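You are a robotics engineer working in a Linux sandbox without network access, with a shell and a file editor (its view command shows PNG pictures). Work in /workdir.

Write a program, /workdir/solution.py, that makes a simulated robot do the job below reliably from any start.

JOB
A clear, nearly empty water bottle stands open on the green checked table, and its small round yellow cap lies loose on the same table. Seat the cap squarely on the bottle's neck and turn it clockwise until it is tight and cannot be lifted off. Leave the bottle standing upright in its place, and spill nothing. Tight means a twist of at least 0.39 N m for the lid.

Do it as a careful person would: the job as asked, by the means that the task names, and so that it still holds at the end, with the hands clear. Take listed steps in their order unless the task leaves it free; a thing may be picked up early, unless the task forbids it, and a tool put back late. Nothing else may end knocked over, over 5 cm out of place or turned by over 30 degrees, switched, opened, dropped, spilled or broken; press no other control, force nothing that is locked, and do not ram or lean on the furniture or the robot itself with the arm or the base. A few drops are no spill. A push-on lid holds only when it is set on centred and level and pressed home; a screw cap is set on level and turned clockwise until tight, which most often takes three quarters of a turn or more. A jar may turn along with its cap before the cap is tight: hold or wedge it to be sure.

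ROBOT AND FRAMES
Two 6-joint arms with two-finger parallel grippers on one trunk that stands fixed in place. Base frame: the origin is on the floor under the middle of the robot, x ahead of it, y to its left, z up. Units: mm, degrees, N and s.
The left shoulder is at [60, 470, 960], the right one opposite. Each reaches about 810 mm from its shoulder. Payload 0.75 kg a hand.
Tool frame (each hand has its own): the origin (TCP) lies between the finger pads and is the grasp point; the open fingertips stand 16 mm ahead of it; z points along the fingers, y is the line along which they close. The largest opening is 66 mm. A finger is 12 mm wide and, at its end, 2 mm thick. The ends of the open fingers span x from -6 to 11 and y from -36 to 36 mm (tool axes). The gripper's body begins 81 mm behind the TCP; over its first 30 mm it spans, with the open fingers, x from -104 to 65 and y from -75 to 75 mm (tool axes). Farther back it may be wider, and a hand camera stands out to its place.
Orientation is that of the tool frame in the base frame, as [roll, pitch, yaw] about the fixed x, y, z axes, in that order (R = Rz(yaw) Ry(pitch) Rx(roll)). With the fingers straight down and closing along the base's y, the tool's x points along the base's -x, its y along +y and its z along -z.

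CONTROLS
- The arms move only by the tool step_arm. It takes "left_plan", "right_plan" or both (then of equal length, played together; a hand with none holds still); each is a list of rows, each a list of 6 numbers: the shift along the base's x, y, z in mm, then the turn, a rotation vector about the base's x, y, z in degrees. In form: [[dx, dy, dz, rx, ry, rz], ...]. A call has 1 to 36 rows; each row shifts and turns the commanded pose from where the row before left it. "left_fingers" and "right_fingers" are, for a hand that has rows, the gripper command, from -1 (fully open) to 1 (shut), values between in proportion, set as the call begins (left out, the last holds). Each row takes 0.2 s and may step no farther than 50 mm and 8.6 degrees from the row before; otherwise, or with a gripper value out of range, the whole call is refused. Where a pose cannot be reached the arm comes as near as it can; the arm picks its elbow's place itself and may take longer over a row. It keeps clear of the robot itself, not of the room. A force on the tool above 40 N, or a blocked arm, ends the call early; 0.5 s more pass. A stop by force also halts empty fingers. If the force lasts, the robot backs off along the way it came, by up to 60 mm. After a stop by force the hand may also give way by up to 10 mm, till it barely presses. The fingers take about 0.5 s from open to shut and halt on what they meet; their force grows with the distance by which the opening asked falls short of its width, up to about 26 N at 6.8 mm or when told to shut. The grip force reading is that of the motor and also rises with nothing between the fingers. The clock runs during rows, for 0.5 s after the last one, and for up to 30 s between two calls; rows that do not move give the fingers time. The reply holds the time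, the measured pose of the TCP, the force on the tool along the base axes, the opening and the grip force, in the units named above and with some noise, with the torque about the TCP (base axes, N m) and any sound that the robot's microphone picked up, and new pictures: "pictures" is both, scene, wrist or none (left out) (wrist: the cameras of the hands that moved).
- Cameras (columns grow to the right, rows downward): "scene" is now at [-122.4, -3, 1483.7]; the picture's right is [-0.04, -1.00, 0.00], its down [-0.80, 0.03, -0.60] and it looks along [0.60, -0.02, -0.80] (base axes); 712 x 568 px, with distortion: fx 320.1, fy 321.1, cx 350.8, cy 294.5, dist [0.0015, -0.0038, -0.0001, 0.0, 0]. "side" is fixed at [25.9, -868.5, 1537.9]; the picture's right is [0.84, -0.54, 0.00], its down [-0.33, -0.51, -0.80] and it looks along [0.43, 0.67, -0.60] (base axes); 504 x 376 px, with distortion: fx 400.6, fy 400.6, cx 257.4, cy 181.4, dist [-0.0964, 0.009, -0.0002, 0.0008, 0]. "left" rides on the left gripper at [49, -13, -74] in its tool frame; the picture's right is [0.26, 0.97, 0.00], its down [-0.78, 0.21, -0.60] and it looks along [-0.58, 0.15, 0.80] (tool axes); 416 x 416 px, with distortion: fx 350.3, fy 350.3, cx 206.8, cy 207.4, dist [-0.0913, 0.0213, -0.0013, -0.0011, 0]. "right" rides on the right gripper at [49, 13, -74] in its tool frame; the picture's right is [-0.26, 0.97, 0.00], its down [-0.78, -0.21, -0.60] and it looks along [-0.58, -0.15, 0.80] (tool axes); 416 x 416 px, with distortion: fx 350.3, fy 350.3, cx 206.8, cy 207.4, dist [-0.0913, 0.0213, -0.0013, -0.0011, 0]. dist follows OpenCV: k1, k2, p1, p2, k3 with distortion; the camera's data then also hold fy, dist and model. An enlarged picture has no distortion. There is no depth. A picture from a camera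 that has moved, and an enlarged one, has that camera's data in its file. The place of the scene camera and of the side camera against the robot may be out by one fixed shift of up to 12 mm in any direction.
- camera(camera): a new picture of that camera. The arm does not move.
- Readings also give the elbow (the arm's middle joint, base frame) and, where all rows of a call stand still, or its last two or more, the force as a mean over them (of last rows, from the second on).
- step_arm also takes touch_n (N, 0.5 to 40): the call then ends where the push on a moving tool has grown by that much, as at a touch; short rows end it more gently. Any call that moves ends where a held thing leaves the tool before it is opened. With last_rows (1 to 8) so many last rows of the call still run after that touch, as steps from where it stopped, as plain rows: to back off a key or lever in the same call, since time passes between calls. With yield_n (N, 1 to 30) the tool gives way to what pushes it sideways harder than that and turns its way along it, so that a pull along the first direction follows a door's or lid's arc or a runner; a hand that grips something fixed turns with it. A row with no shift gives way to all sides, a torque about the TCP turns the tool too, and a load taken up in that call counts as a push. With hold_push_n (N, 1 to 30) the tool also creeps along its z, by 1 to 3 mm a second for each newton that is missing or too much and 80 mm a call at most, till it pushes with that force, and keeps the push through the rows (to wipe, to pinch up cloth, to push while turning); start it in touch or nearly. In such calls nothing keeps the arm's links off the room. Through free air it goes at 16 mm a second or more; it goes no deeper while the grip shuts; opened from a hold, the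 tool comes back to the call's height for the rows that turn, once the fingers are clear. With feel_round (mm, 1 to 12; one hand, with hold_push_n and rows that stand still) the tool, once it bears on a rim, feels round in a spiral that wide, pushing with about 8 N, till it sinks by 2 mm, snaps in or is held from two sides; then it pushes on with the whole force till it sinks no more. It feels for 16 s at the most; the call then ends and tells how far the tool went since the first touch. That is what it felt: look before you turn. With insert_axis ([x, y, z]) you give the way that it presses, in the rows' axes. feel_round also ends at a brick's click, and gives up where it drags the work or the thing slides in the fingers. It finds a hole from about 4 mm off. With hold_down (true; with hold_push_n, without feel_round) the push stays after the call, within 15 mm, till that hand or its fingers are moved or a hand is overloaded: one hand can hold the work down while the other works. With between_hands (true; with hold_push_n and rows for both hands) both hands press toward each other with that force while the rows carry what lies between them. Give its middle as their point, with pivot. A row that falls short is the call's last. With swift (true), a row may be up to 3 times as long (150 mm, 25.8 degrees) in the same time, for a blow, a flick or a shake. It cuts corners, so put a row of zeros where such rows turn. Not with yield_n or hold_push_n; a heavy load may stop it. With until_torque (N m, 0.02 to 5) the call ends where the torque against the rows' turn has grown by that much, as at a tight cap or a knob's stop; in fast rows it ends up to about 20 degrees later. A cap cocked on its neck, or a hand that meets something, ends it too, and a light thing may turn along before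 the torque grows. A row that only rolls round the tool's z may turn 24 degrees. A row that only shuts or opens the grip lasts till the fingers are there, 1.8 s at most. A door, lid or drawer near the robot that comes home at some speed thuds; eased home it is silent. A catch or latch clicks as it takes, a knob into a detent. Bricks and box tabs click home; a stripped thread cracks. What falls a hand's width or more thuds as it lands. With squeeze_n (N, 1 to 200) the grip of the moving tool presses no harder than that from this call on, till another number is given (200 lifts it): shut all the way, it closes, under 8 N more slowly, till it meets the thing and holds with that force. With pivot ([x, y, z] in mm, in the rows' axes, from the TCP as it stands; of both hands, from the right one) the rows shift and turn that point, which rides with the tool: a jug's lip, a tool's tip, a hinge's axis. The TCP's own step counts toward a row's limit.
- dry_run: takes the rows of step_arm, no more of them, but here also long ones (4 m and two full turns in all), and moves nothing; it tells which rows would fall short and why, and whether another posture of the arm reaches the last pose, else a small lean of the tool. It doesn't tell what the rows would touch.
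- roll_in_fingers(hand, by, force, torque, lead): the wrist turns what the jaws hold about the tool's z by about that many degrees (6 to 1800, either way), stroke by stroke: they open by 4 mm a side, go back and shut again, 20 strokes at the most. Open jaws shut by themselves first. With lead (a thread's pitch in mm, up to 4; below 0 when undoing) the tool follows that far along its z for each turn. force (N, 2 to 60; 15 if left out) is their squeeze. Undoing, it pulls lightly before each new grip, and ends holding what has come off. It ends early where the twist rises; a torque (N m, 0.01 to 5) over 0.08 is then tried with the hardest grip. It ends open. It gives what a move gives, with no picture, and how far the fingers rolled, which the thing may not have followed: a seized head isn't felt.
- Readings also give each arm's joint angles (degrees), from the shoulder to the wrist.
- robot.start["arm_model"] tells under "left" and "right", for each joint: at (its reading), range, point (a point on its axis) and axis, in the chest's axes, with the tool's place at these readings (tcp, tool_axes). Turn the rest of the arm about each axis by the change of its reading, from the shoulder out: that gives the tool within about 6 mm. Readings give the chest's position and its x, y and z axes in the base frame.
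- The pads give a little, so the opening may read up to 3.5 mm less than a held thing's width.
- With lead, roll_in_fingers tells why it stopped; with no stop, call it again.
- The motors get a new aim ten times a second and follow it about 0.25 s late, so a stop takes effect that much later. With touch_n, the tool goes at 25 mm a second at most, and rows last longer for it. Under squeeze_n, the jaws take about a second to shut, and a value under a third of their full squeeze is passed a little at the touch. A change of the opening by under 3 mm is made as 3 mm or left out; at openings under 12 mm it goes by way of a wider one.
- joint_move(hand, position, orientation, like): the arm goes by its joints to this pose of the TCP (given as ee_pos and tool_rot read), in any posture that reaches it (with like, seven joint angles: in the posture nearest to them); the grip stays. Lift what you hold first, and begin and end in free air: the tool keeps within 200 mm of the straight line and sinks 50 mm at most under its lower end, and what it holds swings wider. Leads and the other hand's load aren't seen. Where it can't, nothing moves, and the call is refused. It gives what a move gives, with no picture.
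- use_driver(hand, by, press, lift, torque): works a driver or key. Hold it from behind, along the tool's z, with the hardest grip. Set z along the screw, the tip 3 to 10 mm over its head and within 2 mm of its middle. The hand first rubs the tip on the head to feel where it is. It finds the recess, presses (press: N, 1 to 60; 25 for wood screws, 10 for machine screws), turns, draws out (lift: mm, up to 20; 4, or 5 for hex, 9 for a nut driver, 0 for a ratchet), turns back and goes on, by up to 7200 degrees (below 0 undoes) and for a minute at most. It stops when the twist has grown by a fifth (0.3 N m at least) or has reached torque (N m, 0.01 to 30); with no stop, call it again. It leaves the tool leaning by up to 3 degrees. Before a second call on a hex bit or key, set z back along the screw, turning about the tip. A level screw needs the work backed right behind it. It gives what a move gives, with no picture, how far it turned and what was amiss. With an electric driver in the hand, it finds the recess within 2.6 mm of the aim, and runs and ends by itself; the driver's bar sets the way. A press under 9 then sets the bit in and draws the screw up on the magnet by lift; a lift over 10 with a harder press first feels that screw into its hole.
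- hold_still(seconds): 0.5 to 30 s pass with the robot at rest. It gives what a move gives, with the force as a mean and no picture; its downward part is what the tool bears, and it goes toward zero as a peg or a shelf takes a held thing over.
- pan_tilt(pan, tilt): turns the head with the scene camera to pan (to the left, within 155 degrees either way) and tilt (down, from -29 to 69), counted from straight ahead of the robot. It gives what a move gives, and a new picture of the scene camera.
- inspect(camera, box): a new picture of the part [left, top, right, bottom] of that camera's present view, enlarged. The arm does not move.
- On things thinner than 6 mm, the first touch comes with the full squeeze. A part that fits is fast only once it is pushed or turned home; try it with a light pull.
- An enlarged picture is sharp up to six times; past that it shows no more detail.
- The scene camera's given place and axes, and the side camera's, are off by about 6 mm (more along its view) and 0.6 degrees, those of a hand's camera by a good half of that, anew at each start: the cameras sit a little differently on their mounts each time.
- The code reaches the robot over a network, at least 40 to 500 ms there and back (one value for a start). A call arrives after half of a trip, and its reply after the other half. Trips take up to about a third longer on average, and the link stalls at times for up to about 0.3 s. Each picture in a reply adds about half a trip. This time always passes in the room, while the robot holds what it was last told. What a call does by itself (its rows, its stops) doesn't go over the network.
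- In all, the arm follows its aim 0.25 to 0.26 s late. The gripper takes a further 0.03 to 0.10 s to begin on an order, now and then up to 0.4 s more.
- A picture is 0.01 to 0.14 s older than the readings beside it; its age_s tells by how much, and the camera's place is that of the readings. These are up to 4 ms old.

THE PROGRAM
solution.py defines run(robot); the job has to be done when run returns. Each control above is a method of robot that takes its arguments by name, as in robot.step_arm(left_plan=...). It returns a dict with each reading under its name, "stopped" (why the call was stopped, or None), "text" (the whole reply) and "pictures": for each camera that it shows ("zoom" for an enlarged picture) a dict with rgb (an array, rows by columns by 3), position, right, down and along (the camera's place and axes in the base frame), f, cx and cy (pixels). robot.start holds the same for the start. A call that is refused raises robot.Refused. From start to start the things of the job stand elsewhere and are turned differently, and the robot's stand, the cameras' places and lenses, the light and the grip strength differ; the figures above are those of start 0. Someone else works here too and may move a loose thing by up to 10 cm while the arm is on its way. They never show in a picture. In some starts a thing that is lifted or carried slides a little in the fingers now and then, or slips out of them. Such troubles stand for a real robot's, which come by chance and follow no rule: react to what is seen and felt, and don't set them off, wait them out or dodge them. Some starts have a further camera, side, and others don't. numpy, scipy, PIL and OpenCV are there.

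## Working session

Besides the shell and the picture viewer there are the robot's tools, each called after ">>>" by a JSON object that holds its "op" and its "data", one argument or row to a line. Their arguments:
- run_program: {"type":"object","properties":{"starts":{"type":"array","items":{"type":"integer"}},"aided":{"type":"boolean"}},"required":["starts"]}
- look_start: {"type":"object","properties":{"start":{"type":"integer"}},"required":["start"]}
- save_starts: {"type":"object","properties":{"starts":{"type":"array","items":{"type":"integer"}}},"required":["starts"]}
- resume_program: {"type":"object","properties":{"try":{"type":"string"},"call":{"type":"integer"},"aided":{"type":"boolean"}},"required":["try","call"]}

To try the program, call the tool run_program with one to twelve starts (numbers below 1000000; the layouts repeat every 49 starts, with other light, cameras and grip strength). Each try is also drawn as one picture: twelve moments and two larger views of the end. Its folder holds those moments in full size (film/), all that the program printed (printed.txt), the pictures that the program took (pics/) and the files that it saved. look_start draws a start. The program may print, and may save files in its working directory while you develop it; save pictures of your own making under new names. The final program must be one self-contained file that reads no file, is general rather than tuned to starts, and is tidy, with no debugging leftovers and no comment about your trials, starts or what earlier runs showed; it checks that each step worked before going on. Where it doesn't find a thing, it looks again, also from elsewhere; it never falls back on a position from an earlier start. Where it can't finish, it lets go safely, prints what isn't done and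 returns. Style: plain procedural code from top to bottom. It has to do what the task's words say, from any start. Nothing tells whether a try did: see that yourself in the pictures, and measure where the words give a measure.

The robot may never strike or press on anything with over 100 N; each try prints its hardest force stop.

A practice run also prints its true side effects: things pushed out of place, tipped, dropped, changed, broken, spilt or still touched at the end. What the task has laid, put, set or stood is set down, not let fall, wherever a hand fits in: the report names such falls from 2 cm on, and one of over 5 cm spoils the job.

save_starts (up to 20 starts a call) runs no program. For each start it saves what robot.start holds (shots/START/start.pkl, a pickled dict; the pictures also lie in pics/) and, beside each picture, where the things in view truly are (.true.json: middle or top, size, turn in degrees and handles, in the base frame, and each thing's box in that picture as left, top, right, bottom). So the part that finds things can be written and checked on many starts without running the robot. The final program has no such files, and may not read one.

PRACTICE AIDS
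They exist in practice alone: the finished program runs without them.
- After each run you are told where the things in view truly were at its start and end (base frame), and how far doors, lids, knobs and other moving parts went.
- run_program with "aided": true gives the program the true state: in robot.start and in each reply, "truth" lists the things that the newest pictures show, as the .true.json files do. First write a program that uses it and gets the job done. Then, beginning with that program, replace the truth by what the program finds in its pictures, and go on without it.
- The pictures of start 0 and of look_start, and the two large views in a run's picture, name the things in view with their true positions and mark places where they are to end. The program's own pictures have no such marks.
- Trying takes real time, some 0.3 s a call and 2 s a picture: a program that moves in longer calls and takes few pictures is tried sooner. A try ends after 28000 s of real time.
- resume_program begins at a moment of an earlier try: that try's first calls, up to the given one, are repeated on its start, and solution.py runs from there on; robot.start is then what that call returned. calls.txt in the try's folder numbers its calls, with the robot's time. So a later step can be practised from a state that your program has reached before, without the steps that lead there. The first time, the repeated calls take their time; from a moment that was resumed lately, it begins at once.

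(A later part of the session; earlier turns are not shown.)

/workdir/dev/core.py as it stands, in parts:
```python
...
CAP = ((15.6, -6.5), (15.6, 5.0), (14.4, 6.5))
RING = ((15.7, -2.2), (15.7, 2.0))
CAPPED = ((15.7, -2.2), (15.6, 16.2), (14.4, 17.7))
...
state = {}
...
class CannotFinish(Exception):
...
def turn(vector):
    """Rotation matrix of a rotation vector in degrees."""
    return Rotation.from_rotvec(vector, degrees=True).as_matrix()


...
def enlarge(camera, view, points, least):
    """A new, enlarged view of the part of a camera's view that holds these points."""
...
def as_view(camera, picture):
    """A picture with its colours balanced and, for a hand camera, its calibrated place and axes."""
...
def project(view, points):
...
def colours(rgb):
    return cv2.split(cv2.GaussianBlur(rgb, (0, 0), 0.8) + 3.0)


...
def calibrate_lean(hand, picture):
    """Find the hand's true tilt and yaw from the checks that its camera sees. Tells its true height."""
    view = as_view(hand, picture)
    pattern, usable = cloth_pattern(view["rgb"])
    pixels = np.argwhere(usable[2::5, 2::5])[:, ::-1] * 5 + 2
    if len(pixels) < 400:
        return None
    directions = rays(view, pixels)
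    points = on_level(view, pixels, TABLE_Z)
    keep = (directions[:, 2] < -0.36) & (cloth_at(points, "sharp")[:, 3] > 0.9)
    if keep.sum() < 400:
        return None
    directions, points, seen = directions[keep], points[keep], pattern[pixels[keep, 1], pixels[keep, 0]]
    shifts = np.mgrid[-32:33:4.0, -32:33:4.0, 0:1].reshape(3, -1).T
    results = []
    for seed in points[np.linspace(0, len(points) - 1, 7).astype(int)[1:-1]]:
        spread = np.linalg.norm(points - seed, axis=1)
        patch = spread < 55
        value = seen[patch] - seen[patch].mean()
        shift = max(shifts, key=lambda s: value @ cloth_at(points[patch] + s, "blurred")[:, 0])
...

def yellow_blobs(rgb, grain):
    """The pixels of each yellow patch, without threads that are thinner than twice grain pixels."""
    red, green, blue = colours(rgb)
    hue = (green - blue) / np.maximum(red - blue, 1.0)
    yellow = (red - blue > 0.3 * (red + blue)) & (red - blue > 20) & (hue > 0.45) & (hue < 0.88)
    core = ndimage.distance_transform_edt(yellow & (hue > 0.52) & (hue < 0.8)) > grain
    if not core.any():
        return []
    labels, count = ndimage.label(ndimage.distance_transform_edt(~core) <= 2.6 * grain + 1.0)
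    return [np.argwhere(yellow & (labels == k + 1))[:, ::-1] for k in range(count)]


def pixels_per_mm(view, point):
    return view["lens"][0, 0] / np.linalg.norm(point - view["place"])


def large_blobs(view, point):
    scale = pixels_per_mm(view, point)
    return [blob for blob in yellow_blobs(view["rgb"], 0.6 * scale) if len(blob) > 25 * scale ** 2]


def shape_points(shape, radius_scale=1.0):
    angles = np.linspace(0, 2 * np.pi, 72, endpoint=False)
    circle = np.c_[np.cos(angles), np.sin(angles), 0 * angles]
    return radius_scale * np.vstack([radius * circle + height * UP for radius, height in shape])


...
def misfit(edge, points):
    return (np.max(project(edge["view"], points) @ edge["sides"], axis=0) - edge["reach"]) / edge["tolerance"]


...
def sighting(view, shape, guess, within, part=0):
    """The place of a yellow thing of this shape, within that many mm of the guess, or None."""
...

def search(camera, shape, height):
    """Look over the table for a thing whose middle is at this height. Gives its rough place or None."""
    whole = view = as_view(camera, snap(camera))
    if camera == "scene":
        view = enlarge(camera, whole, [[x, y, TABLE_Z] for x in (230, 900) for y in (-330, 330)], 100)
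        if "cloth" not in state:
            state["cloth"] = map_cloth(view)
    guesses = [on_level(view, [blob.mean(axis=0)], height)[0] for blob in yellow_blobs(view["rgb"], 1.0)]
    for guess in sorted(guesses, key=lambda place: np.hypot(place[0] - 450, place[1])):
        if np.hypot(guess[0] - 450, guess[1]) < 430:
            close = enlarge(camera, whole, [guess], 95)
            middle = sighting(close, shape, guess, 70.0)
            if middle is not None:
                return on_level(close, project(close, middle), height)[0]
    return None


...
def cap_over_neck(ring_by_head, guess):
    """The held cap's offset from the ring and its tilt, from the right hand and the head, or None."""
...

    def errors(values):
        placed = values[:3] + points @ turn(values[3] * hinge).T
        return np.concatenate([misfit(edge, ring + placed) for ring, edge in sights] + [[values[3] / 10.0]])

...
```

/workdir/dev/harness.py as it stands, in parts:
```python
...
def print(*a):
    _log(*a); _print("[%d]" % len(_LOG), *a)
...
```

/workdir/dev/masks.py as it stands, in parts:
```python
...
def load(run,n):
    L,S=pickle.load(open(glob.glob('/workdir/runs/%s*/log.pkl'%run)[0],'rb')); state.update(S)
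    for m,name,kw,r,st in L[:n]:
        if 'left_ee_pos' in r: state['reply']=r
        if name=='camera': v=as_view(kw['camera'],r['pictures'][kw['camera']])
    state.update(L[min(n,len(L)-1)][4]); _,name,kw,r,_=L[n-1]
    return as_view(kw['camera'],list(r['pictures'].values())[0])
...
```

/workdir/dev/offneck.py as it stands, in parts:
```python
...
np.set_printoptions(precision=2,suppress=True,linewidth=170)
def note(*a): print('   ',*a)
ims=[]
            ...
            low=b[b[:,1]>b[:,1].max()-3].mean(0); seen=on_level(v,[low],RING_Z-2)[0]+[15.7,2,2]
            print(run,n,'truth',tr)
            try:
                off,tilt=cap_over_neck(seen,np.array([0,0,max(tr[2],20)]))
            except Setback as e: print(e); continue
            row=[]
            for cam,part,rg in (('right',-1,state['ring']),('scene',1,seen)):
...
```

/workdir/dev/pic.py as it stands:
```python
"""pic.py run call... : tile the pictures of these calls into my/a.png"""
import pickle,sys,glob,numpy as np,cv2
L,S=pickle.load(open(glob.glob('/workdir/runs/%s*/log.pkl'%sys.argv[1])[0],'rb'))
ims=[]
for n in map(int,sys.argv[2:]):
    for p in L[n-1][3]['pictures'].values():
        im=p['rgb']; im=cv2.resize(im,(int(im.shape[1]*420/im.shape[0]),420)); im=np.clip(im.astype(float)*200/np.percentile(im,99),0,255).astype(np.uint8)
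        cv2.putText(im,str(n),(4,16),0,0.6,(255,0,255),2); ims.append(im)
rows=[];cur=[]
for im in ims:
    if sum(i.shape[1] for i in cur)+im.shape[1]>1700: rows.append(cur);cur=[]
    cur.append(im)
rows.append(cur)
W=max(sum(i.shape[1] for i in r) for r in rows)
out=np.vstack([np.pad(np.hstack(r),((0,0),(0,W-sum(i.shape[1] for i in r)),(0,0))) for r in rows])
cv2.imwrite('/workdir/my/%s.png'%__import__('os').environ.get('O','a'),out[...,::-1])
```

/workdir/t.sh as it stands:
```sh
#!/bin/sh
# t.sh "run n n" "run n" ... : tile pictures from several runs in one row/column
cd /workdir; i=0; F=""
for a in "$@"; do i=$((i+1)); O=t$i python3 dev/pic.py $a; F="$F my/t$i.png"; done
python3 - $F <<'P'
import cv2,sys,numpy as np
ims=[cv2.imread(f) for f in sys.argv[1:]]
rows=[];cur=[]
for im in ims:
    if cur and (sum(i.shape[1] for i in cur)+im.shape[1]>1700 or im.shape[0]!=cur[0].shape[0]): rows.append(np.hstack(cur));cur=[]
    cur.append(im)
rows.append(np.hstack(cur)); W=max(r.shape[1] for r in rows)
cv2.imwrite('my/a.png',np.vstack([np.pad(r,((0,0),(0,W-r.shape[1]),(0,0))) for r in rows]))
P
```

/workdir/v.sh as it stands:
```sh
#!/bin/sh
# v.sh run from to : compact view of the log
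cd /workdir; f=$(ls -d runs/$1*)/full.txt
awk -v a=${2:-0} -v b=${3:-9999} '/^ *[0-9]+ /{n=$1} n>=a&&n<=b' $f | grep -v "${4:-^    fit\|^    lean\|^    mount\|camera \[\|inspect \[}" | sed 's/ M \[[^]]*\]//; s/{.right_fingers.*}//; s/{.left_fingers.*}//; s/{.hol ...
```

View /workdir/my/a.png

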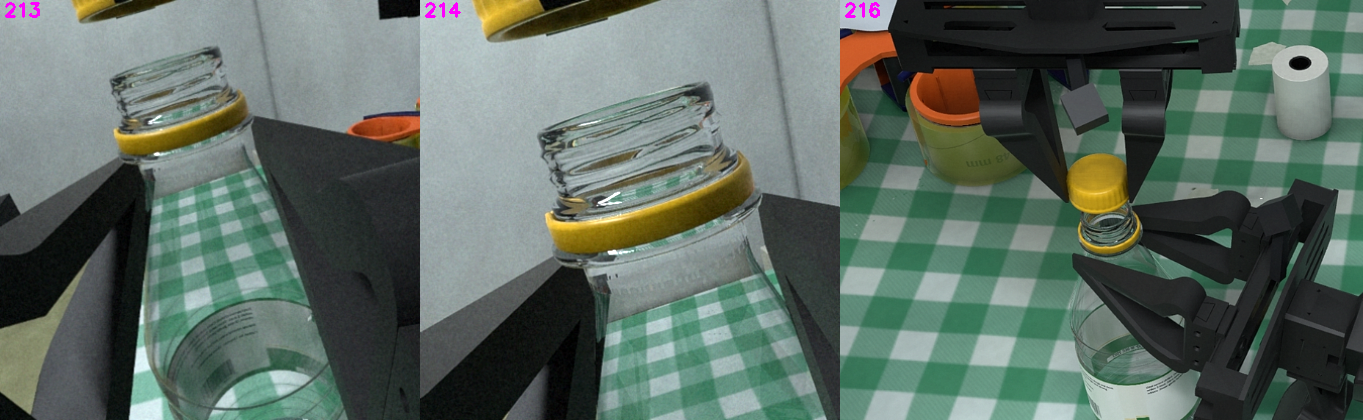

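```bash
cd /workdir && grep -l feel_round runs/*/full.txt dev/*.py 2>/dev/null; grep -h -B1 -A1 feel_round runs/*/full.txt | cut -c1-330 | head -30; ls runs | head -20
```

```text
dev/e26.py
004_start4
005_start4
006_start4
007_start6
007_start9
008_start6
009_start6
010_start6
011_start6
012_start6
013_start6
014_start6
015_start6
016_start6
017_start6
018_start6
019_start6
020_start6
021_start6
022_start6
```

```bash
cd /workdir && ./v.sh 027_start2 490 560 "^    lean\|^    mount\|^    fit [cr]\|camera\|inspect" | cut -c1-170
```

```text
490 633.7 L [389.3,298.1,1062.5] q7 26.2 F [2.2,0.9,-7.7] op 30.3/26.5 | bottle [410,158,857] y92 t0 | lid [387,300,1053] y49 t1
491 pan_tilt [0,48]
495 637.5 L [391.8,228.5,1123.0] q7 33.8 F [-13.3,11.1,-11.5] op 30.3/27.0 | bottle [410,158,857] y92 t0 | lid [390,231,1114] y49 t1
498 640.0 L [408.2,195.7,1026.2] q7 37.3 F [-4.8,4.8,-0.3] op 30.3/27.3 | bottle [410,158,857] y92 t0 | lid [406,198,1017] y50 t1
501 642.7 L [411.0,152.5,1000.7] q7 41.3 F [-11.9,11.5,-3.5] op 30.3/27.2 | bottle [410,158,857] y92 t0 | lid [409,155,992] y50 t1
502 647.5 L [411.2,151.0,993.3] q7 41.3 F [-1.8,0.7,1.3] op 30.3/27.2 | bottle [410,158,857] y92 t0 | lid [410,154,984] y50 t1
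503 652.4 L [411.8,155.4,988.8] q7 41.1 F [5.1,-5.5,4.2] op 30.3/27.3 | bottle [410,158,857] y92 t0 | lid [410,158,979] y51 t1
 fit neck right [-1.4 1.1 -0.3] 1.0
 fit neck scene [-4.3 -1.3 4.2] 0.95
 cap over neck [-1.06,4.5,30.69,1.58] share 0.63 79
508 658.3 L [411.5,152.3,984.0] q7 41.3 F [1.0,-1.2,0.6] op 30.3/26.8 | bottle [410,158,857] y92 t0 | lid [410,155,975] y50 t1
 fit neck right [-1.3 1.2 -0.3] 1.0
 fit neck scene [-4.3 -1.2 4.2] 1.0
 cap over neck [-0.64,-1.59,25.75,-0.06] share 0.77 79
513 664.1 L [412.4,152.2,983.3] q7 41.2 F [-0.5,-0.6,1.5] op 30.3/26.8 | bottle [410,158,857] y92 t0 | lid [411,155,974] y50 t1
 fit neck right [-1.3 1.1 -0.2] 1.0
 fit neck scene [-4.1 -1.2 4. ] 1.0
 cap over neck [0.2,-1.56,24.9,-0.03] share 0.78 80
518 669.9 L [412.2,155.1,984.0] q7 41.0 F [-1.8,0.5,-1.6] op 30.3/27.2 | bottle [410,158,857] y92 t0 | lid [411,158,975] y50 t1
 fit neck right [-1.3 1. -0.2] 1.0
 fit neck scene [-3.2 -1. 3.1] 0.98
 cap over neck [-0.03,1.11,25.68,-0.26] share 0.76 82
523 676.0 L [412.8,153.4,981.6] q7 41.2 F [5.9,-7.4,5.0] op 30.3/27.0 | bottle [410,158,857] y92 t0 | lid [411,156,972] y51 t1
 fit neck right [-1.3 1. -0.2] 0.98
 fit neck scene [-3.4 -1.1 3.4] 1.0
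 cap over neck [0.74,-0.44,23.19,-0.14] share 0.79 80
528 681.9 L [411.8,155.0,984.0] q7 41.2 F [5.7,-6.4,4.4] op 30.3/27.3 | bottle [410,158,857] y92 t0 | lid [410,158,975] y51 t1
 fit neck right [-1.3 1.2 -0.3] 1.0
 fit neck scene [-3.4 -1.1 3.4] 1.0
 cap over neck [-0.57,1.13,25.79,-0.01] share 0.8 80
533 687.8 L [413.6,152.8,983.0] q7 41.1 F [6.4,-6.5,4.0] op 30.3/27.1 | bottle [410,158,857] y92 t0 | lid [412,155,974] y51 t1
 fit neck right [-1.3 0.9 -0.2] 0.98
 fit neck scene [-3.5 -1.1 3.5] 1.0
 cap over neck [1.24,-1.13,24.54,-0.05] share 0.79 81
538 693.7 L [411.1,154.3,982.2] q7 41.2 F [4.5,-3.9,2.5] op 30.3/26.6 | bottle [410,158,857] y92 t0 | lid [409,157,973] y51 t1
 fit neck right [-1.3 1.2 -0.3] 1.0
 fit neck scene [-3.1 -1. 3.1] 1.0
 cap over neck [-1.44,0.4,23.81,0.1] share 0.76 82
543 699.6 L [412.8,154.2,984.9] q7 41.1 F [1.1,-2.7,1.4] op 30.3/27.1 | bottle [410,158,857] y92 t0 | lid [411,157,976] y51 t1
 fit neck right [-1.3 1.1 -0.2] 1.0
 fit neck scene [-3.6 -1.1 3.7] 1.0
 cap over neck [0.31,0.11,26.61,0.27] share 0.77 75
548 703.7 L [413.7,153.5,979.1] q7 41.1 F [9.9,-8.6,16.6] op 30.3/26.7 | bottle [411,158,856] y92 t0 | lid [412,156,970] y51 t2
 above seat 6.8
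549 706.7 L [413.8,153.4,979.3] q7 41.1 F [10.0,-8.7,18.7] op 30.3/27.3 | bottle [411,158,856] y92 t0 | lid [412,156,970] y51 t2
 above seat 7.0
550 709.8 L [413.8,153.6,979.3] q7 41.1 F [4.8,-5.4,18.3] op 30.3/27.4 | bottle [411,158,856] y92 t0 | lid [412,156,970] y51 t3
 above seat 7.0
551 711.2 L [411.0,156.1,986.1] q7 41.1 F [-11.7,11.6,-5.4] op 30.3/27.0 | bottle [410,158,857] y92 t0 | lid [409,159,977] y51 t1
552 716.1 L [412.4,154.4,984.8] q7 41.3 F [-1.4,1.6,0.1] op 30.3/27.4 | bottle [411,158,857] y92 t0 | lid [411,157,976] y51 t1
 fit neck right [-1.5 1.2 -0.1] 1.0
 fit neck scene [-3.9 -1.2 3.8] 1.0
 cap over neck [0.41,0.39,26.57,0.28] share 0.79 80
557 720.2 L [413.3,153.7,978.9] q7 41.3 F [11.6,-10.3,14.6] op 30.3/26.5 | bottle [411,158,856] y92 t0 | lid [412,156,970] y51 t1
 above seat 6.7
558 723.2 L [413.8,153.4,979.0] q7 41.3 F [9.0,-8.7,18.6] op 30.3/27.2 | bottle [411,158,856] y92 t0 | lid [412,156,970] y51 t2
 above seat 6.7
559 726.3 L [413.8,153.5,979.1] q7 41.3 F [8.3,-8.5,21.8] op 30.1/27.0 | bottle [411,157,856] y92 t0 | lid [412,156,970] y51 t2
 above seat 6.8
560 727.7 L [411.5,155.5,985.9] q7 41.2 F [-13.3,12.0,-4.9] op 30.1/27.1 | bottle [411,158,857] y92 t0 | lid [410,158,977] y51 t1
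```

```bash
cd /workdir && cat dev/e26.py; grep -l feel runs/*/calls.txt runs/*/printed.txt; grep -h -i "feel\|felt" runs/*/printed.txt | cut -c1-400 | head -20
```

```text
def run(robot):
    restore(robot, "013_start6")
    CIN = np.array([2.2, 0.3, 10.9])
    down = fingers_down(60)
    p, R = pose("left")
    c0 = p + R @ CIN + [0.6, 0, 0]
    out = []
    def st(tag):
        l, b = truth("lid"), truth("water bottle")
        out.append("%s t %.0f %s lid %s t%s bottle %s t%s %s" % (tag, state["reply"]["clock"], reading("left", "ee_pos"), [int(v) for v in l["centre"]], l["tilt"], [int(v) for v in b["centre"]], b["tilt"], state["reply"]["text"].split("head pan")[1][20:].replace("\n", " ")[:200]))
    for off, tilt in (([0, 0, 0], [0, 0, 0]), ([0, 2, 0], [0, 0, 0]), ([-3.5, 0, 0], [0, 0, 0]), ([0, -3, 0], [0, 0, 0]), ([0, 0, 0], [5, 0, 0]), ([0, 0, 0], [0, 9, 0])):
        A = turn(tilt) @ down
        go("left", c0 + off + 6 * UP - A @ CIN, A, 1.0)
        move("left", c0 + off - 4 * UP - A @ CIN, A, 4)
        st("%s %s hover" % (off, tilt))
        step("left", [STILL] * 10, hold_push_n=5, feel_round=4); st("   felt")
        snap("right")
        step("left", [[0, 0, 4, 0, 0, 0]] * 10 + [STILL] * 2); st("   lifted")
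    print("\n".join(out))
runs/020_start6/printed.txt
  7 159.4 L [431.8, 142.4, 968.9] q7 100.2 F [-11.8, 2.9, 7.7] M [0.13, 0.07, 0.02] op 30.2/32.9 {'hold_push_n': 5, 'feel_round': 4}   | bottle [430, 138, 856] y-16.0 t0 | lid [429, 138, 963] y-45.0 t0
 16 190.7 L [432.3, 145.0, 973.3] q7 100.9 F [13.2, -10.3, 15.4] M [-0.34, 0.17, -0.04] op 29.9/31.9 {'hold_push_n': 5, 'feel_round': 4}   | bottle [429, 138, 857] y-16.0 t0 | lid [430, 141, 967] y-45.0 t9
 25 221.7 L [434.3, 141.3, 969.9] q7 101.8 F [-1.1, 0.4, 1.3] M [-0.27, -0.1, -0.01] op 29.9/31.9 {'hold_push_n': 5, 'feel_round': 4} stopped in row 10 (right hand): the force on the tool passed its limit at 40 N (the readings are from after th  | bottle [430, 138, 857] y-16.0 t1 | lid [432, 136, 965] y-41.0 t6
 32 249.3 L [434.9, 139.7, 970.4] q7 101.7 F [14.8, -6.6, 20.6] M [0.13, 0.36, 0.0] op 29.9/31.6 {'hold_push_n': 5, 'feel_round': 4}   | bottle [431, 137, 857] y-16.0 t1 | lid [432, 134, 966] y-41.0 t12
 41 279.9 L [439.3, 143.7, 973.0] q7 101.8 F [8.4, -6.7, 22.7] M [0.09, 0.56, -0.02] op 29.9/31.8 {'hold_push_n': 5, 'feel_round': 4}   | bottle [432, 137, 857] y-17.0 t2 | lid [437, 140, 969] y-43.0 t7
 50 311.0 L [431.7, 142.6, 978.7] q7 99.2 F [18.2, -10.4, 14.4] M [-0.42, -0.38, 0.02] op 29.9/31.7 {'hold_push_n': 5, 'feel_round': 4}   | bottle [431, 137, 857] y-16.0 t1 | lid [429, 139, 975] y-42.0 t16
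   felt t 159 [431.8, 142.4, 968.9] lid [429, 138, 963] t0 bottle [430, 138, 856] t0 
   felt t 191 [432.3, 145.0, 973.3] lid [430, 141, 967] t9 bottle [429, 138, 857] t0 
   felt t 222 [434.3, 141.3, 969.9] lid [432, 136, 965] t6 bottle [430, 138, 857] t1 stops so far: 1, the hardest at 40 N stopped in row 10 (right hand): the force on the tool passed its limit at 40 N (the readings are from after the stop); the commanded pose is now the measured one
   felt t 249 [434.9, 139.7, 970.4] lid [432, 134, 966] t12 bottle [431, 137, 857] t1 stops so far: 1, the hardest at 40 N
   felt t 280 [439.3, 143.7, 973.0] lid [437, 140, 969] t7 bottle [432, 137, 857] t2 stops so far: 1, the hardest at 40 N
   felt t 311 [431.7, 142.6, 978.7] lid [429, 139, 975] t16 bottle [431, 137, 857] t1 stops so far: 1, the hardest at 40 N
```

```bash
cd /workdir && ./v.sh 027_start8 9 16 "^    lean\|^    mount" | cut -c1-170; ./t.sh "027_start8 12" "027_start40 12" "027_start17 188" "027_start2 21"
```

```text
 9 inspect ['scene',[268,225,387,320]]
 fit ring 369 0.66 [701.3 81.4 696.2] 0.66
 fit ring 961 0.32 [427.4 54.1 947.3] 1.0
 10 17.1 R [385.6,-90.7,1078.7] q7 42.6 F [-8.8,-9.3,-0.3] op 65.9/0.1 | bottle [415,55,856] y-92 t0 | lid [400,150,756] y-90 t0
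 11 18.8 R [386.2,-90.8,990.6] q7 26.5 F [4.1,0.1,4.1] op 65.9/0.0 | bottle [415,55,856] y-92 t0 | lid [400,150,756] y-90 t0
 12 camera ['right']
 fit ring 253 0.37 [615. 222.9 865.4] 0.37
 fit ring 764 0.25 [ 410.2 -82.2 1014.4] 0.51
Taking the bottle again: the bottle is not where the head saw it
 13 20.8 R [386.1,-90.8,989.9] q7 26.5 F [3.4,0.3,3.6] op 65.9/0.0 | bottle [415,55,856] y-92 t0 | lid [400,150,756] y-90 t0
 14 23.3 R [364.4,-176.2,994.1] q7 27.3 F [10.9,6.3,-7.4] op 65.9/0.1 | bottle [415,55,856] y-92 t0 | lid [400,150,756] y-90 t0
 15 24.9 R [369.8,-180.9,1082.1] q7 46.5 F [-1.7,0.4,-9.9] op 65.9/0.1 | bottle [415,55,856] y-92 t0 | lid [400,150,756] y-90 t0
 16 27.5 R [419.7,-405.1,1102.6] q7 58.0 F [-9.7,6.6,-0.8] op 65.9/0.0 | bottle [415,55,856] y-92 t0 | lid [400,150,756] y-90 t0
```

View /workdir/my/a.png

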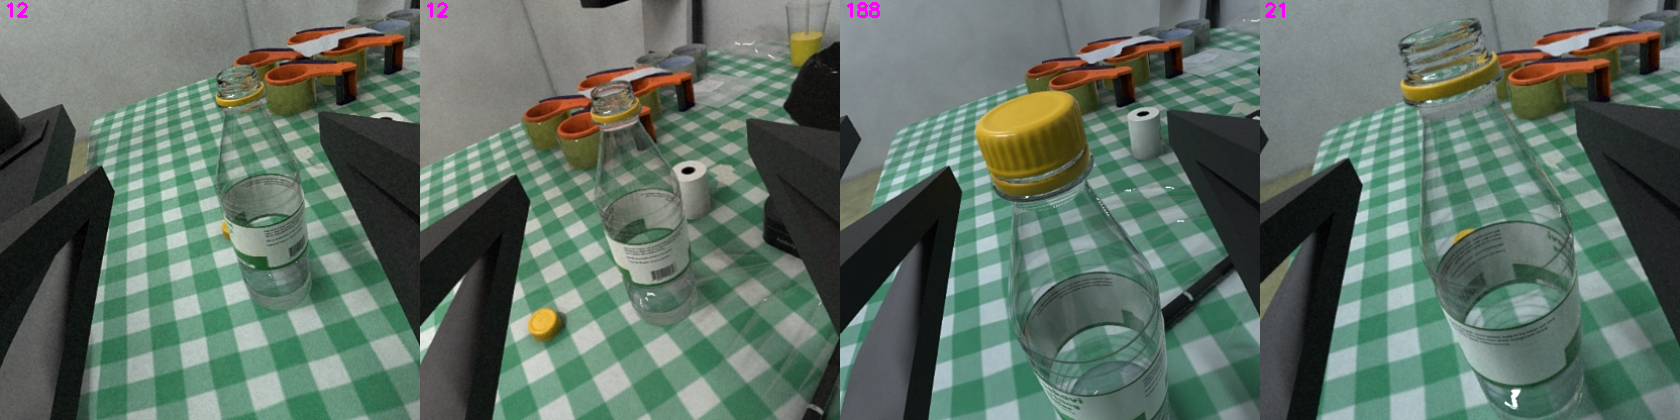

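```bash
cd /workdir && cat > dev/cases.py <<'E'
"""cases.py RUN... : collect the hand-camera looks of logged runs into my/cases.pkl"""
import pickle,sys,glob,re,numpy as np,cv2
exec(open('/workdir/dev/core.py').read())
def note(*a): pass
out=[]
for d in sorted(sum([glob.glob('/workdir/runs/%s*'%a) for a in sys.argv[1:]],[])):
    L,S=pickle.load(open(d+'/log.pkl','rb')); state.update(S)
    T=open(d+'/full.txt').read().split('\n'); notes={}; n=0
    for l in T:
        m=re.match(r' *(\d+) ',l)
        if m and not l.startswith('    '): n=int(m.group(1))
        else: notes.setdefault(n,[]).append(l.strip())
    for i,(n,name,kw,r,st) in enumerate(L):
        if 'left_ee_pos' in r: state['reply']=r
        if name in('camera','inspect') and kw['camera']!='scene':
            state.update(L[min(i+1,len(L)-1)][4]); v=as_view(kw['camera'],list(r['pictures'].values())[0])
            fits=[l for l in notes.get(n,[]) if l.startswith('fit') and not l.startswith('fit neck')]
            if not fits: continue
            shape=fits[0].split()[1]; t={x['name']:x for x in (r.get('truth') or state['reply'].get('truth'))}
            if 'lid' not in t or 'water bottle' not in t: continue
            ref=np.array(t['lid']['centre'],float) if shape=='cap' else np.array(t['water bottle']['centre'])+[0,0,93.]
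            part=1 if shape=='cap' and ref[2]>900 else 0
            if kw['camera']=='right' and 'skew' in S: ref=ref+np.r_[S['skew'],0]*0.5
            v['rgb']=v['rgb'].astype(np.float16)
            out.append(dict(tag='%s %d'%(d.split('/')[-1],n),cam=kw['camera'],zoom=name=='inspect',view=v,shape=shape,ref=ref,part=part))
pickle.dump(out,open('/workdir/my/cases.pkl','wb')); print(len(out))
E
python3 dev/cases.py 026 027
cat > dev/reg.py <<'E'
import pickle,sys,numpy as np,cv2
from multiprocessing import Pool
exec(open('/workdir/dev/core.py').read())
np.set_printoptions(precision=1,suppress=True)
N=[]
def note(*a): N.append(a)
C=pickle.load(open('/workdir/my/cases.pkl','rb'))
def one(i):
    c=C[i]; N.clear(); v=dict(c['view']); v['rgb']=v['rgb'].astype(np.float32)
    r=sighting(v,{'cap':CAP,'ring':RING,'capped':CAPPED}[c['shape']],c['ref'],45.0,c['part'])
    sh=[n[5] for n in N if r is not None and np.allclose(n[4],r)]
    return r,(sh[0] if sh else 0),list(N)
if __name__=='__main__':
    R=Pool(4).map(one,range(len(C)))
    byt={c['tag']:r for c,r in zip(C,R)}
    bad=0;ds=[]
    for i,(c,(r,sh,n)) in enumerate(zip(C,R)):
        d=None
        if not c['zoom'] and i+1<len(C) and C[i+1]['zoom'] and r is not None and R[i+1][0] is not None: d=np.linalg.norm(r-R[i+1][0]); ds.append(d)
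        if r is None or sh<0.85 or (d and d>8):
            bad+=1; print(c['tag'],c['cam'],'Z' if c['zoom'] else 'raw',c['shape'],'None' if r is None else r-c['ref'],sh,'' if d is None else 'd%.0f'%d, [(x[2],x[3],np.round(x[4]-c['ref']),x[5]) for x in n] if r is None else '')
    print(bad,'of',len(C),'mean share',np.mean([r[1] for r in R]),'raw-zoom',np.percentile(ds,[50,90,99]))
E
nproc; time python3 dev/reg.py
```

```text
432
2
026_start0 123 left raw ring [-4.4 -4.  12.7] 0.7 d10 
026_start0 212 right raw capped [4.5 0.2 4.9] 0.78 d0 
026_start0 213 right Z capped [ 4.6 -0.   4.9] 0.81  
026_start0 252 right raw capped [ 3.2 -0.3  3.6] 0.75 d0 
026_start0 253 right Z capped [ 3.2 -0.5  3.6] 0.76  
026_start4 124 left raw ring None 0  [(14705, 0.73, array([ -8., -22., 115.]), np.float64(0.15))]
026_start5 96 right raw ring [ 22.5 -14.2   8. ] 0.83 d2 
026_start5 97 right Z ring [ 22.4 -15.5   8.8] 0.83  
026_start5 122 left Z ring [ 1.9  3.8 -0.1] 0.8  
027_start17 188 right raw capped [3.8 0.8 2.7] 0.79  
027_start17 199 right raw capped None 0  [(1974, 0.79, array([ -3., -22.,  14.]), np.float64(0.47))]
027_start17 210 right raw capped None 0  [(1988, 0.78, array([ -4., -29.,  17.]), np.float64(0.47))]
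027_start17 221 right raw capped None 0  [(1969, 0.8, array([ -0., -19.,  12.]), np.float64(0.38))]
027_start2 21 right raw ring [  8.6 -34.5   6.4] 0.78  
027_start2 647 right raw capped [  9.2 -10.1  -0.7] 0.83 d0 
027_start40 12 right raw ring None 0  [(855, 0.24, array([ -61., -108.,   62.]), np.float64(0.41))]
027_start40 23 right raw ring None 0  [(893, 0.25, array([ -59., -112.,   64.]), np.float64(0.39))]
027_start40 34 right raw ring None 0  [(905, 0.25, array([ -58., -110.,   62.]), np.float64(0.35))]
027_start40 45 right raw ring None 0  [(549, 0.37, array([-26., -60.,  36.]), np.float64(0.51)), (339, 0.28, array([ -3.,  80., -29.]), np.float64(0.63))]
027_start48 186 right raw capped [7.8 1.5 1.4] 0.79 d0 
027_start48 189 right raw capped [7.8 2.2 1.8] 0.83 d0 
027_start8 12 right raw ring None 0  [(765, 0.25, array([  -5., -137.,   65.]), np.float64(0.51))]
027_start8 23 right raw ring None 0  [(705, 0.27, array([  -5., -134.,   60.]), np.float64(0.71))]
027_start8 34 right raw ring None 0  [(677, 0.33, array([  -4., -136.,   57.]), np.float64(0.56))]
027_start8 45 right raw ring None 0  [(693, 0.34, array([  -4., -137.,   57.]), np.float64(0.51))]
25 of 432 mean share 0.9539583333333334 raw-zoom [0.5 2.4 5.6]
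real	0m18.:00s
user	0m34.811s
sys	0m1.676s
```

```bash
cd /workdir && cp dev/core.py dev/core_v1.py && python3 - <<'E'
s=open('dev/core.py').read()
old=s[s.index('def yellow_blobs'):s.index('def pixels_per_mm')]
new='''def yellow_blobs(rgb, grain):
    """The pixels of each yellow patch, without threads that are thinner than twice grain pixels."""
    red, green, blue = colours(rgb)
    hue, strength = (green - blue) / np.maximum(red - blue, 1.0), (red - blue) / (red + blue)
    coloured = (strength > 0.3) & (red - blue > 20)
    yellow = coloured & (hue > 0.45) & (hue < 0.88)
    # Where orange things meet green ones, their colours blend to yellow.
    fringe = ndimage.binary_dilation(coloured & (hue < 0.42), iterations=3)
    core = ndimage.distance_transform_edt(yellow & (hue > 0.52) & (hue < 0.8)) > grain
    core &= ~fringe & (strength > 0.4)
    if not core.any():
        return []
    labels, count = ndimage.label(ndimage.distance_transform_edt(~core) <= 2.6 * grain + 1.0)
    return [np.argwhere(yellow & (labels == k + 1))[:, ::-1] for k in range(count)]


'''
open('dev/core.py','w').write(s.replace(old,new))
E
python3 dev/reg.py
```

```text
026_start0 119 left raw ring None 0  [(134, 0.74, array([  155.,    80., -1321.]), np.float64(0.68))]
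026_start0 123 left raw ring [-4.5 -4.1 13. ] 0.7 d11 
026_start0 212 right raw capped [4.5 0.2 4.9] 0.78 d0 
026_start0 213 right Z capped [ 4.6 -0.   4.9] 0.81  
026_start0 252 right raw capped [ 3.2 -0.3  3.6] 0.75 d0 
026_start0 253 right Z capped [ 3.2 -0.5  3.6] 0.76  
026_start4 124 left raw ring None 0  []
026_start4 179 left raw ring None 0  []
026_start5 97 right Z ring [ 22.4 -15.5   8.8] 0.83  
026_start5 121 left raw ring [ 2.7  5.1 -8.4] 0.8 d8 
026_start5 122 left Z ring [ 1.9  3.8 -0.1] 0.8  
027_start17 90 left raw ring None 0  []
027_start17 188 right raw capped [3.8 0.8 2.7] 0.79  
027_start17 199 right raw capped [ 1.2 -9.   7.8] 0.81  
027_start17 210 right raw capped [ 1.3 -9.9  8.1] 0.82  
027_start17 221 right raw capped [ 2.8 -1.5  4.9] 0.68  
027_start2 205 left raw ring [  4.9 -11.1 -24.6] 0.73 d30 
027_start2 263 left raw ring [  4.7 -10.2 -22.9] 0.75 d28 
027_start2 322 left raw ring None 0  []
027_start2 380 left raw ring None 0  [(168, 0.5, array([ 11., -16., -49.]), np.float64(0.5))]
027_start2 435 left raw ring None 0  []
027_start2 496 left raw ring None 0  [(180, 0.49, array([ 13., -18., -59.]), np.float64(0.45))]
027_start2 647 right raw capped [  9.2 -10.1  -0.7] 0.83 d0 
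027_start30 174 left raw ring None 0  []
027_start40 12 right raw ring None 0  [(469, 0.52, array([-20., -41.,  29.]), np.float64(0.46))]
027_start40 23 right raw ring [ -9.1 -13.6  16.7] 0.83  
027_start40 34 right raw ring None 0  [(508, 0.51, array([-23., -51.,  33.]), np.float64(0.46))]
027_start40 45 right raw ring None 0  [(482, 0.53, array([-23., -50.,  33.]), np.float64(0.46))]
027_start48 186 right raw capped [7.8 1.5 1.4] 0.79 d0 
027_start48 189 right raw capped [7.8 2.2 1.8] 0.83 d0 
027_start8 34 right raw ring [19.5 -7.4 10.3] 0.75  
027_start8 45 right raw ring None 0  [(462, 0.53, array([ 13., -38.,  22.]), np.float64(0.55))]
32 of 432 mean share 0.9468981481481483 raw-zoom [ 0.5  1.9 12. ]
```

```bash
cd /workdir && cat > dev/showcase.py <<'E'
import pickle,sys,numpy as np,cv2
exec(open('/workdir/dev/core.py').read())
def note(*a): pass
C={c['tag']:c for c in pickle.load(open('/workdir/my/cases.pkl','rb'))}
cols=[]
for tag in sys.argv[1:]:
    c=C[tag]; v=dict(c['view']); rgb=v['rgb']=v['rgb'].astype(np.float32)
    x,y=project(v,c['ref'])[0]; sc=pixels_per_mm(v,c['ref']); h=36*sc
    m=np.zeros(rgb.shape,np.uint8)
    for k,b in enumerate(large_blobs(v,c['ref'])): m[b[:,1],b[:,0]]=[(255,255,0),(0,255,255),(255,0,255),(255,255,255)][k%4]
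    red,green,blue=colours(rgb); hue=(green-blue)/np.maximum(red-blue,1); sat=(red-blue)/(red+blue)
    hv=cv2.applyColorMap(np.clip(hue/1.3*255,0,255).astype(np.uint8),cv2.COLORMAP_TURBO)[...,::-1]*(sat>0.3)[...,None]
    sv=cv2.applyColorMap(np.clip(sat*255,0,255).astype(np.uint8),cv2.COLORMAP_TURBO)[...,::-1]
    k=150/h; M=np.array([[k,0,150-x*k],[0,k,100-y*k]])
    cols.append(np.vstack([cv2.warpAffine(np.clip(i,0,255).astype(np.uint8),M,(300,200),flags=cv2.INTER_NEAREST) for i in (rgb*1.3,m,hv,sv)]))
cv2.imwrite('/workdir/my/a.png',np.hstack(cols)[...,::-1])
E
python3 dev/showcase.py "027_start2 322" "026_start0 119" "027_start17 90" "027_start40 12" "027_start8 45"
```

```text
(no output)
```

View /workdir/my/a.png

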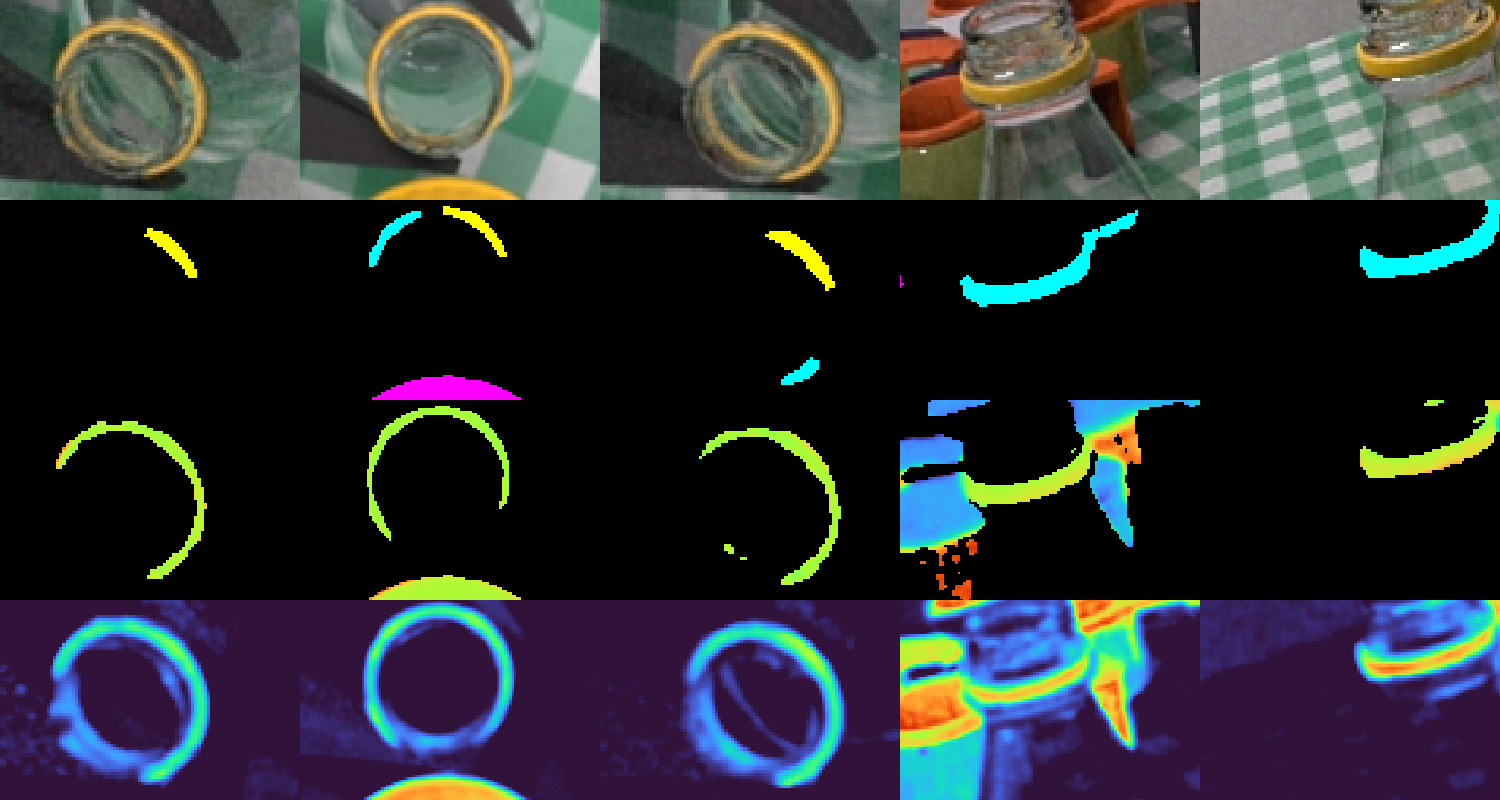

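```bash
cd /workdir && python3 - <<'E'
s=open('dev/core.py').read()
s=s.replace('''    hue, strength = (green - blue) / np.maximum(red - blue, 1.0), (red - blue) / (red + blue)
    coloured = (strength > 0.3) & (red - blue > 20)
''','''    hue = (green - blue) / np.maximum(red - blue, 1.0)
    coloured = (red - blue > 0.3 * (red + blue)) & (red - blue > 20)
''').replace('''    fringe = ndimage.binary_dilation(coloured & (hue < 0.42), iterations=3)
    core = ndimage.distance_transform_edt(yellow & (hue > 0.52) & (hue < 0.8)) > grain
    core &= ~fringe & (strength > 0.4)
''','''    fringe = ndimage.binary_dilation(coloured & (hue < 0.42), iterations=3)
    core = (ndimage.distance_transform_edt(yellow & (hue > 0.52) & (hue < 0.8)) > grain) & ~fringe
''')
old=s[s.index('    view = as_view(hand, picture)\n    rough = sighting'):s.index('def search')]
new='''    view = as_view(hand, picture)
    wide = enlarge(hand, view, guess + shape_points(RING, 1.2 + within / 22.0), 70)
    rough = sighting(wide, shape, guess, within, part)
    if rough is None or (within < 30.0 and np.linalg.norm(rough - guess) < 6.0):
        return rough
    fine = sighting(enlarge(hand, view, rough + shape_points(shape, 1.5), 70), shape, rough, 30.0, part)
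    return rough if fine is None else fine


'''
s=s.replace(old,new)
old=s[s.index('    def errors(values):'):]
new='''    def errors(offset, tilt):
        placed = offset + points @ turn(tilt * hinge).T
        return np.concatenate([misfit(edge, ring + placed) for ring, edge in sights] + [[tilt / 10.0]])

    level = least_squares(lambda offset: errors(offset, 0.0), guess, loss="soft_l1").x
    fit = least_squares(lambda values: errors(values[:3], values[3]), np.r_[level, 0.0], loss="cauchy",
                        bounds=(np.r_[level - 6.0, -20.0], np.r_[level + 6.0, 20.0]))
    note("cap over neck", np.round(fit.x, 2).tolist(), "share", round(np.mean(abs(fit.fun) < 1.5), 2), len(fit.fun))
    return (fit.x[:3], fit.x[3] * hinge) if np.mean(abs(fit.fun) < 1.5) > 0.45 else None
'''
s=s.replace(old,new)
open('dev/core.py','w').write(s)
s=open('dev/offneck.py').read()
s=s.replace('''            try:
                off,tilt=cap_over_neck(seen,np.array([0,0,max(tr[2],20)]))
            except Setback as e: print(e); continue''','''            res=cap_over_neck(seen,np.array([0,0,25.]))
            if res is None: print('   None'); continue
            off,tilt=res''').replace("def note(*a): print('   ',*a)","def note(*a):\n    if a[0]!='fit neck': print('   ',*a)").replace("print(run,n,'truth',tr)","print(run,n,'truth',tr,end='')")
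open('dev/offneck.py','w').write(s)
E
python3 dev/reg.py | grep -v raw; python3 dev/offneck.py 027_start2 027_start48 2>&1 | cut -c1-120
```

```text
026_start0 213 right Z capped [ 4.6 -0.   4.9] 0.81  
026_start0 253 right Z capped [ 3.2 -0.5  3.6] 0.76  
026_start5 97 right Z ring [ 22.4 -15.5   8.8] 0.83  
026_start5 122 left Z ring [ 1.9  3.8 -0.1] 0.8  
027_start2 213 truth [ 1.  0. 32.]    cap over neck [0.51, 4.81, 34.46, -4.44] share 0.35 82
   None
027_start2 271 truth [-1.  1. 30.]    cap over neck [-8.07, -0.35, 38.02, 3.13] share 0.46 79
027_start2 330 truth [-2.  0. 34.]    cap over neck [-8.76, -1.16, 38.45, -6.74] share 0.38 79
   None
027_start2 388 truth [-1.  0. 30.]    cap over neck [-1.37, 0.45, 30.36, 1.9] share 0.59 82
027_start2 445 truth [-2.  0. 30.]    cap over neck [-3.77, 1.36, 32.32, -1.06] share 0.5 80
027_start2 504 truth [ 0.  0. 29.]    cap over neck [-1.06, 4.51, 30.69, 1.58] share 0.63 79
027_start2 509 truth [ 0. -3. 25.]    cap over neck [-0.64, -1.6, 25.75, -0.07] share 0.77 79
027_start2 514 truth [ 1. -3. 24.]    cap over neck [0.2, -1.61, 24.9, -0.03] share 0.78 79
027_start2 519 truth [ 1.  0. 25.]    cap over neck [-0.02, 1.1, 25.69, -0.27] share 0.76 82
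027_start2 524 truth [ 1. -2. 22.]    cap over neck [0.73, -0.49, 23.19, -0.14] share 0.78 79
027_start2 529 truth [ 0.  0. 25.]    cap over neck [-0.56, 1.11, 25.79, -0.02] share 0.8 80
027_start2 534 truth [ 2. -3. 24.]    cap over neck [1.23, -1.18, 24.55, -0.06] share 0.8 80
027_start2 539 truth [-1. -1. 23.]    cap over neck [-1.44, 0.38, 23.82, 0.08] share 0.77 82
027_start2 544 truth [ 1. -1. 26.]    cap over neck [0.31, 0.09, 26.61, 0.25] share 0.79 75
027_start2 553 truth [ 0. -1. 26.]    cap over neck [0.41, 0.38, 26.57, 0.26] share 0.79 80
027_start2 562 truth [ 0. -1. 24.]    cap over neck [0.31, 0.53, 24.73, 0.67] share 0.8 79
027_start2 571 truth [ 0. -1. 23.]    cap over neck [0.22, 0.87, 24.34, 1.23] share 0.77 79
027_start48 108 truth [-1. -1. 30.]    cap over neck [-2.01, 2.99, 32.7, -3.47] share 0.41 74
   None
027_start48 113 truth [-2.  0. 27.]    cap over neck [-1.68, 1.9, 27.82, 0.42] share 0.64 66
027_start48 118 truth [-1. -3. 24.]    cap over neck [-0.45, -0.64, 25.3, 0.39] share 0.69 62
027_start48 123 truth [ 0. -2. 25.]    cap over neck [0.49, 3.72, 26.73, -1.23] share 0.4 80
   None
027_start48 128 truth [ 0.  0. 21.]    cap over neck [0.37, 2.19, 21.91, -0.02] share 0.68 80
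027_start48 133 truth [ 1. -3. 25.]    cap over neck [1.24, -1.36, 26.22, -0.32] share 0.62 68
027_start48 138 truth [ 0. -1. 24.]    cap over neck [0.09, -0.27, 24.62, -0.14] share 0.61 83
```

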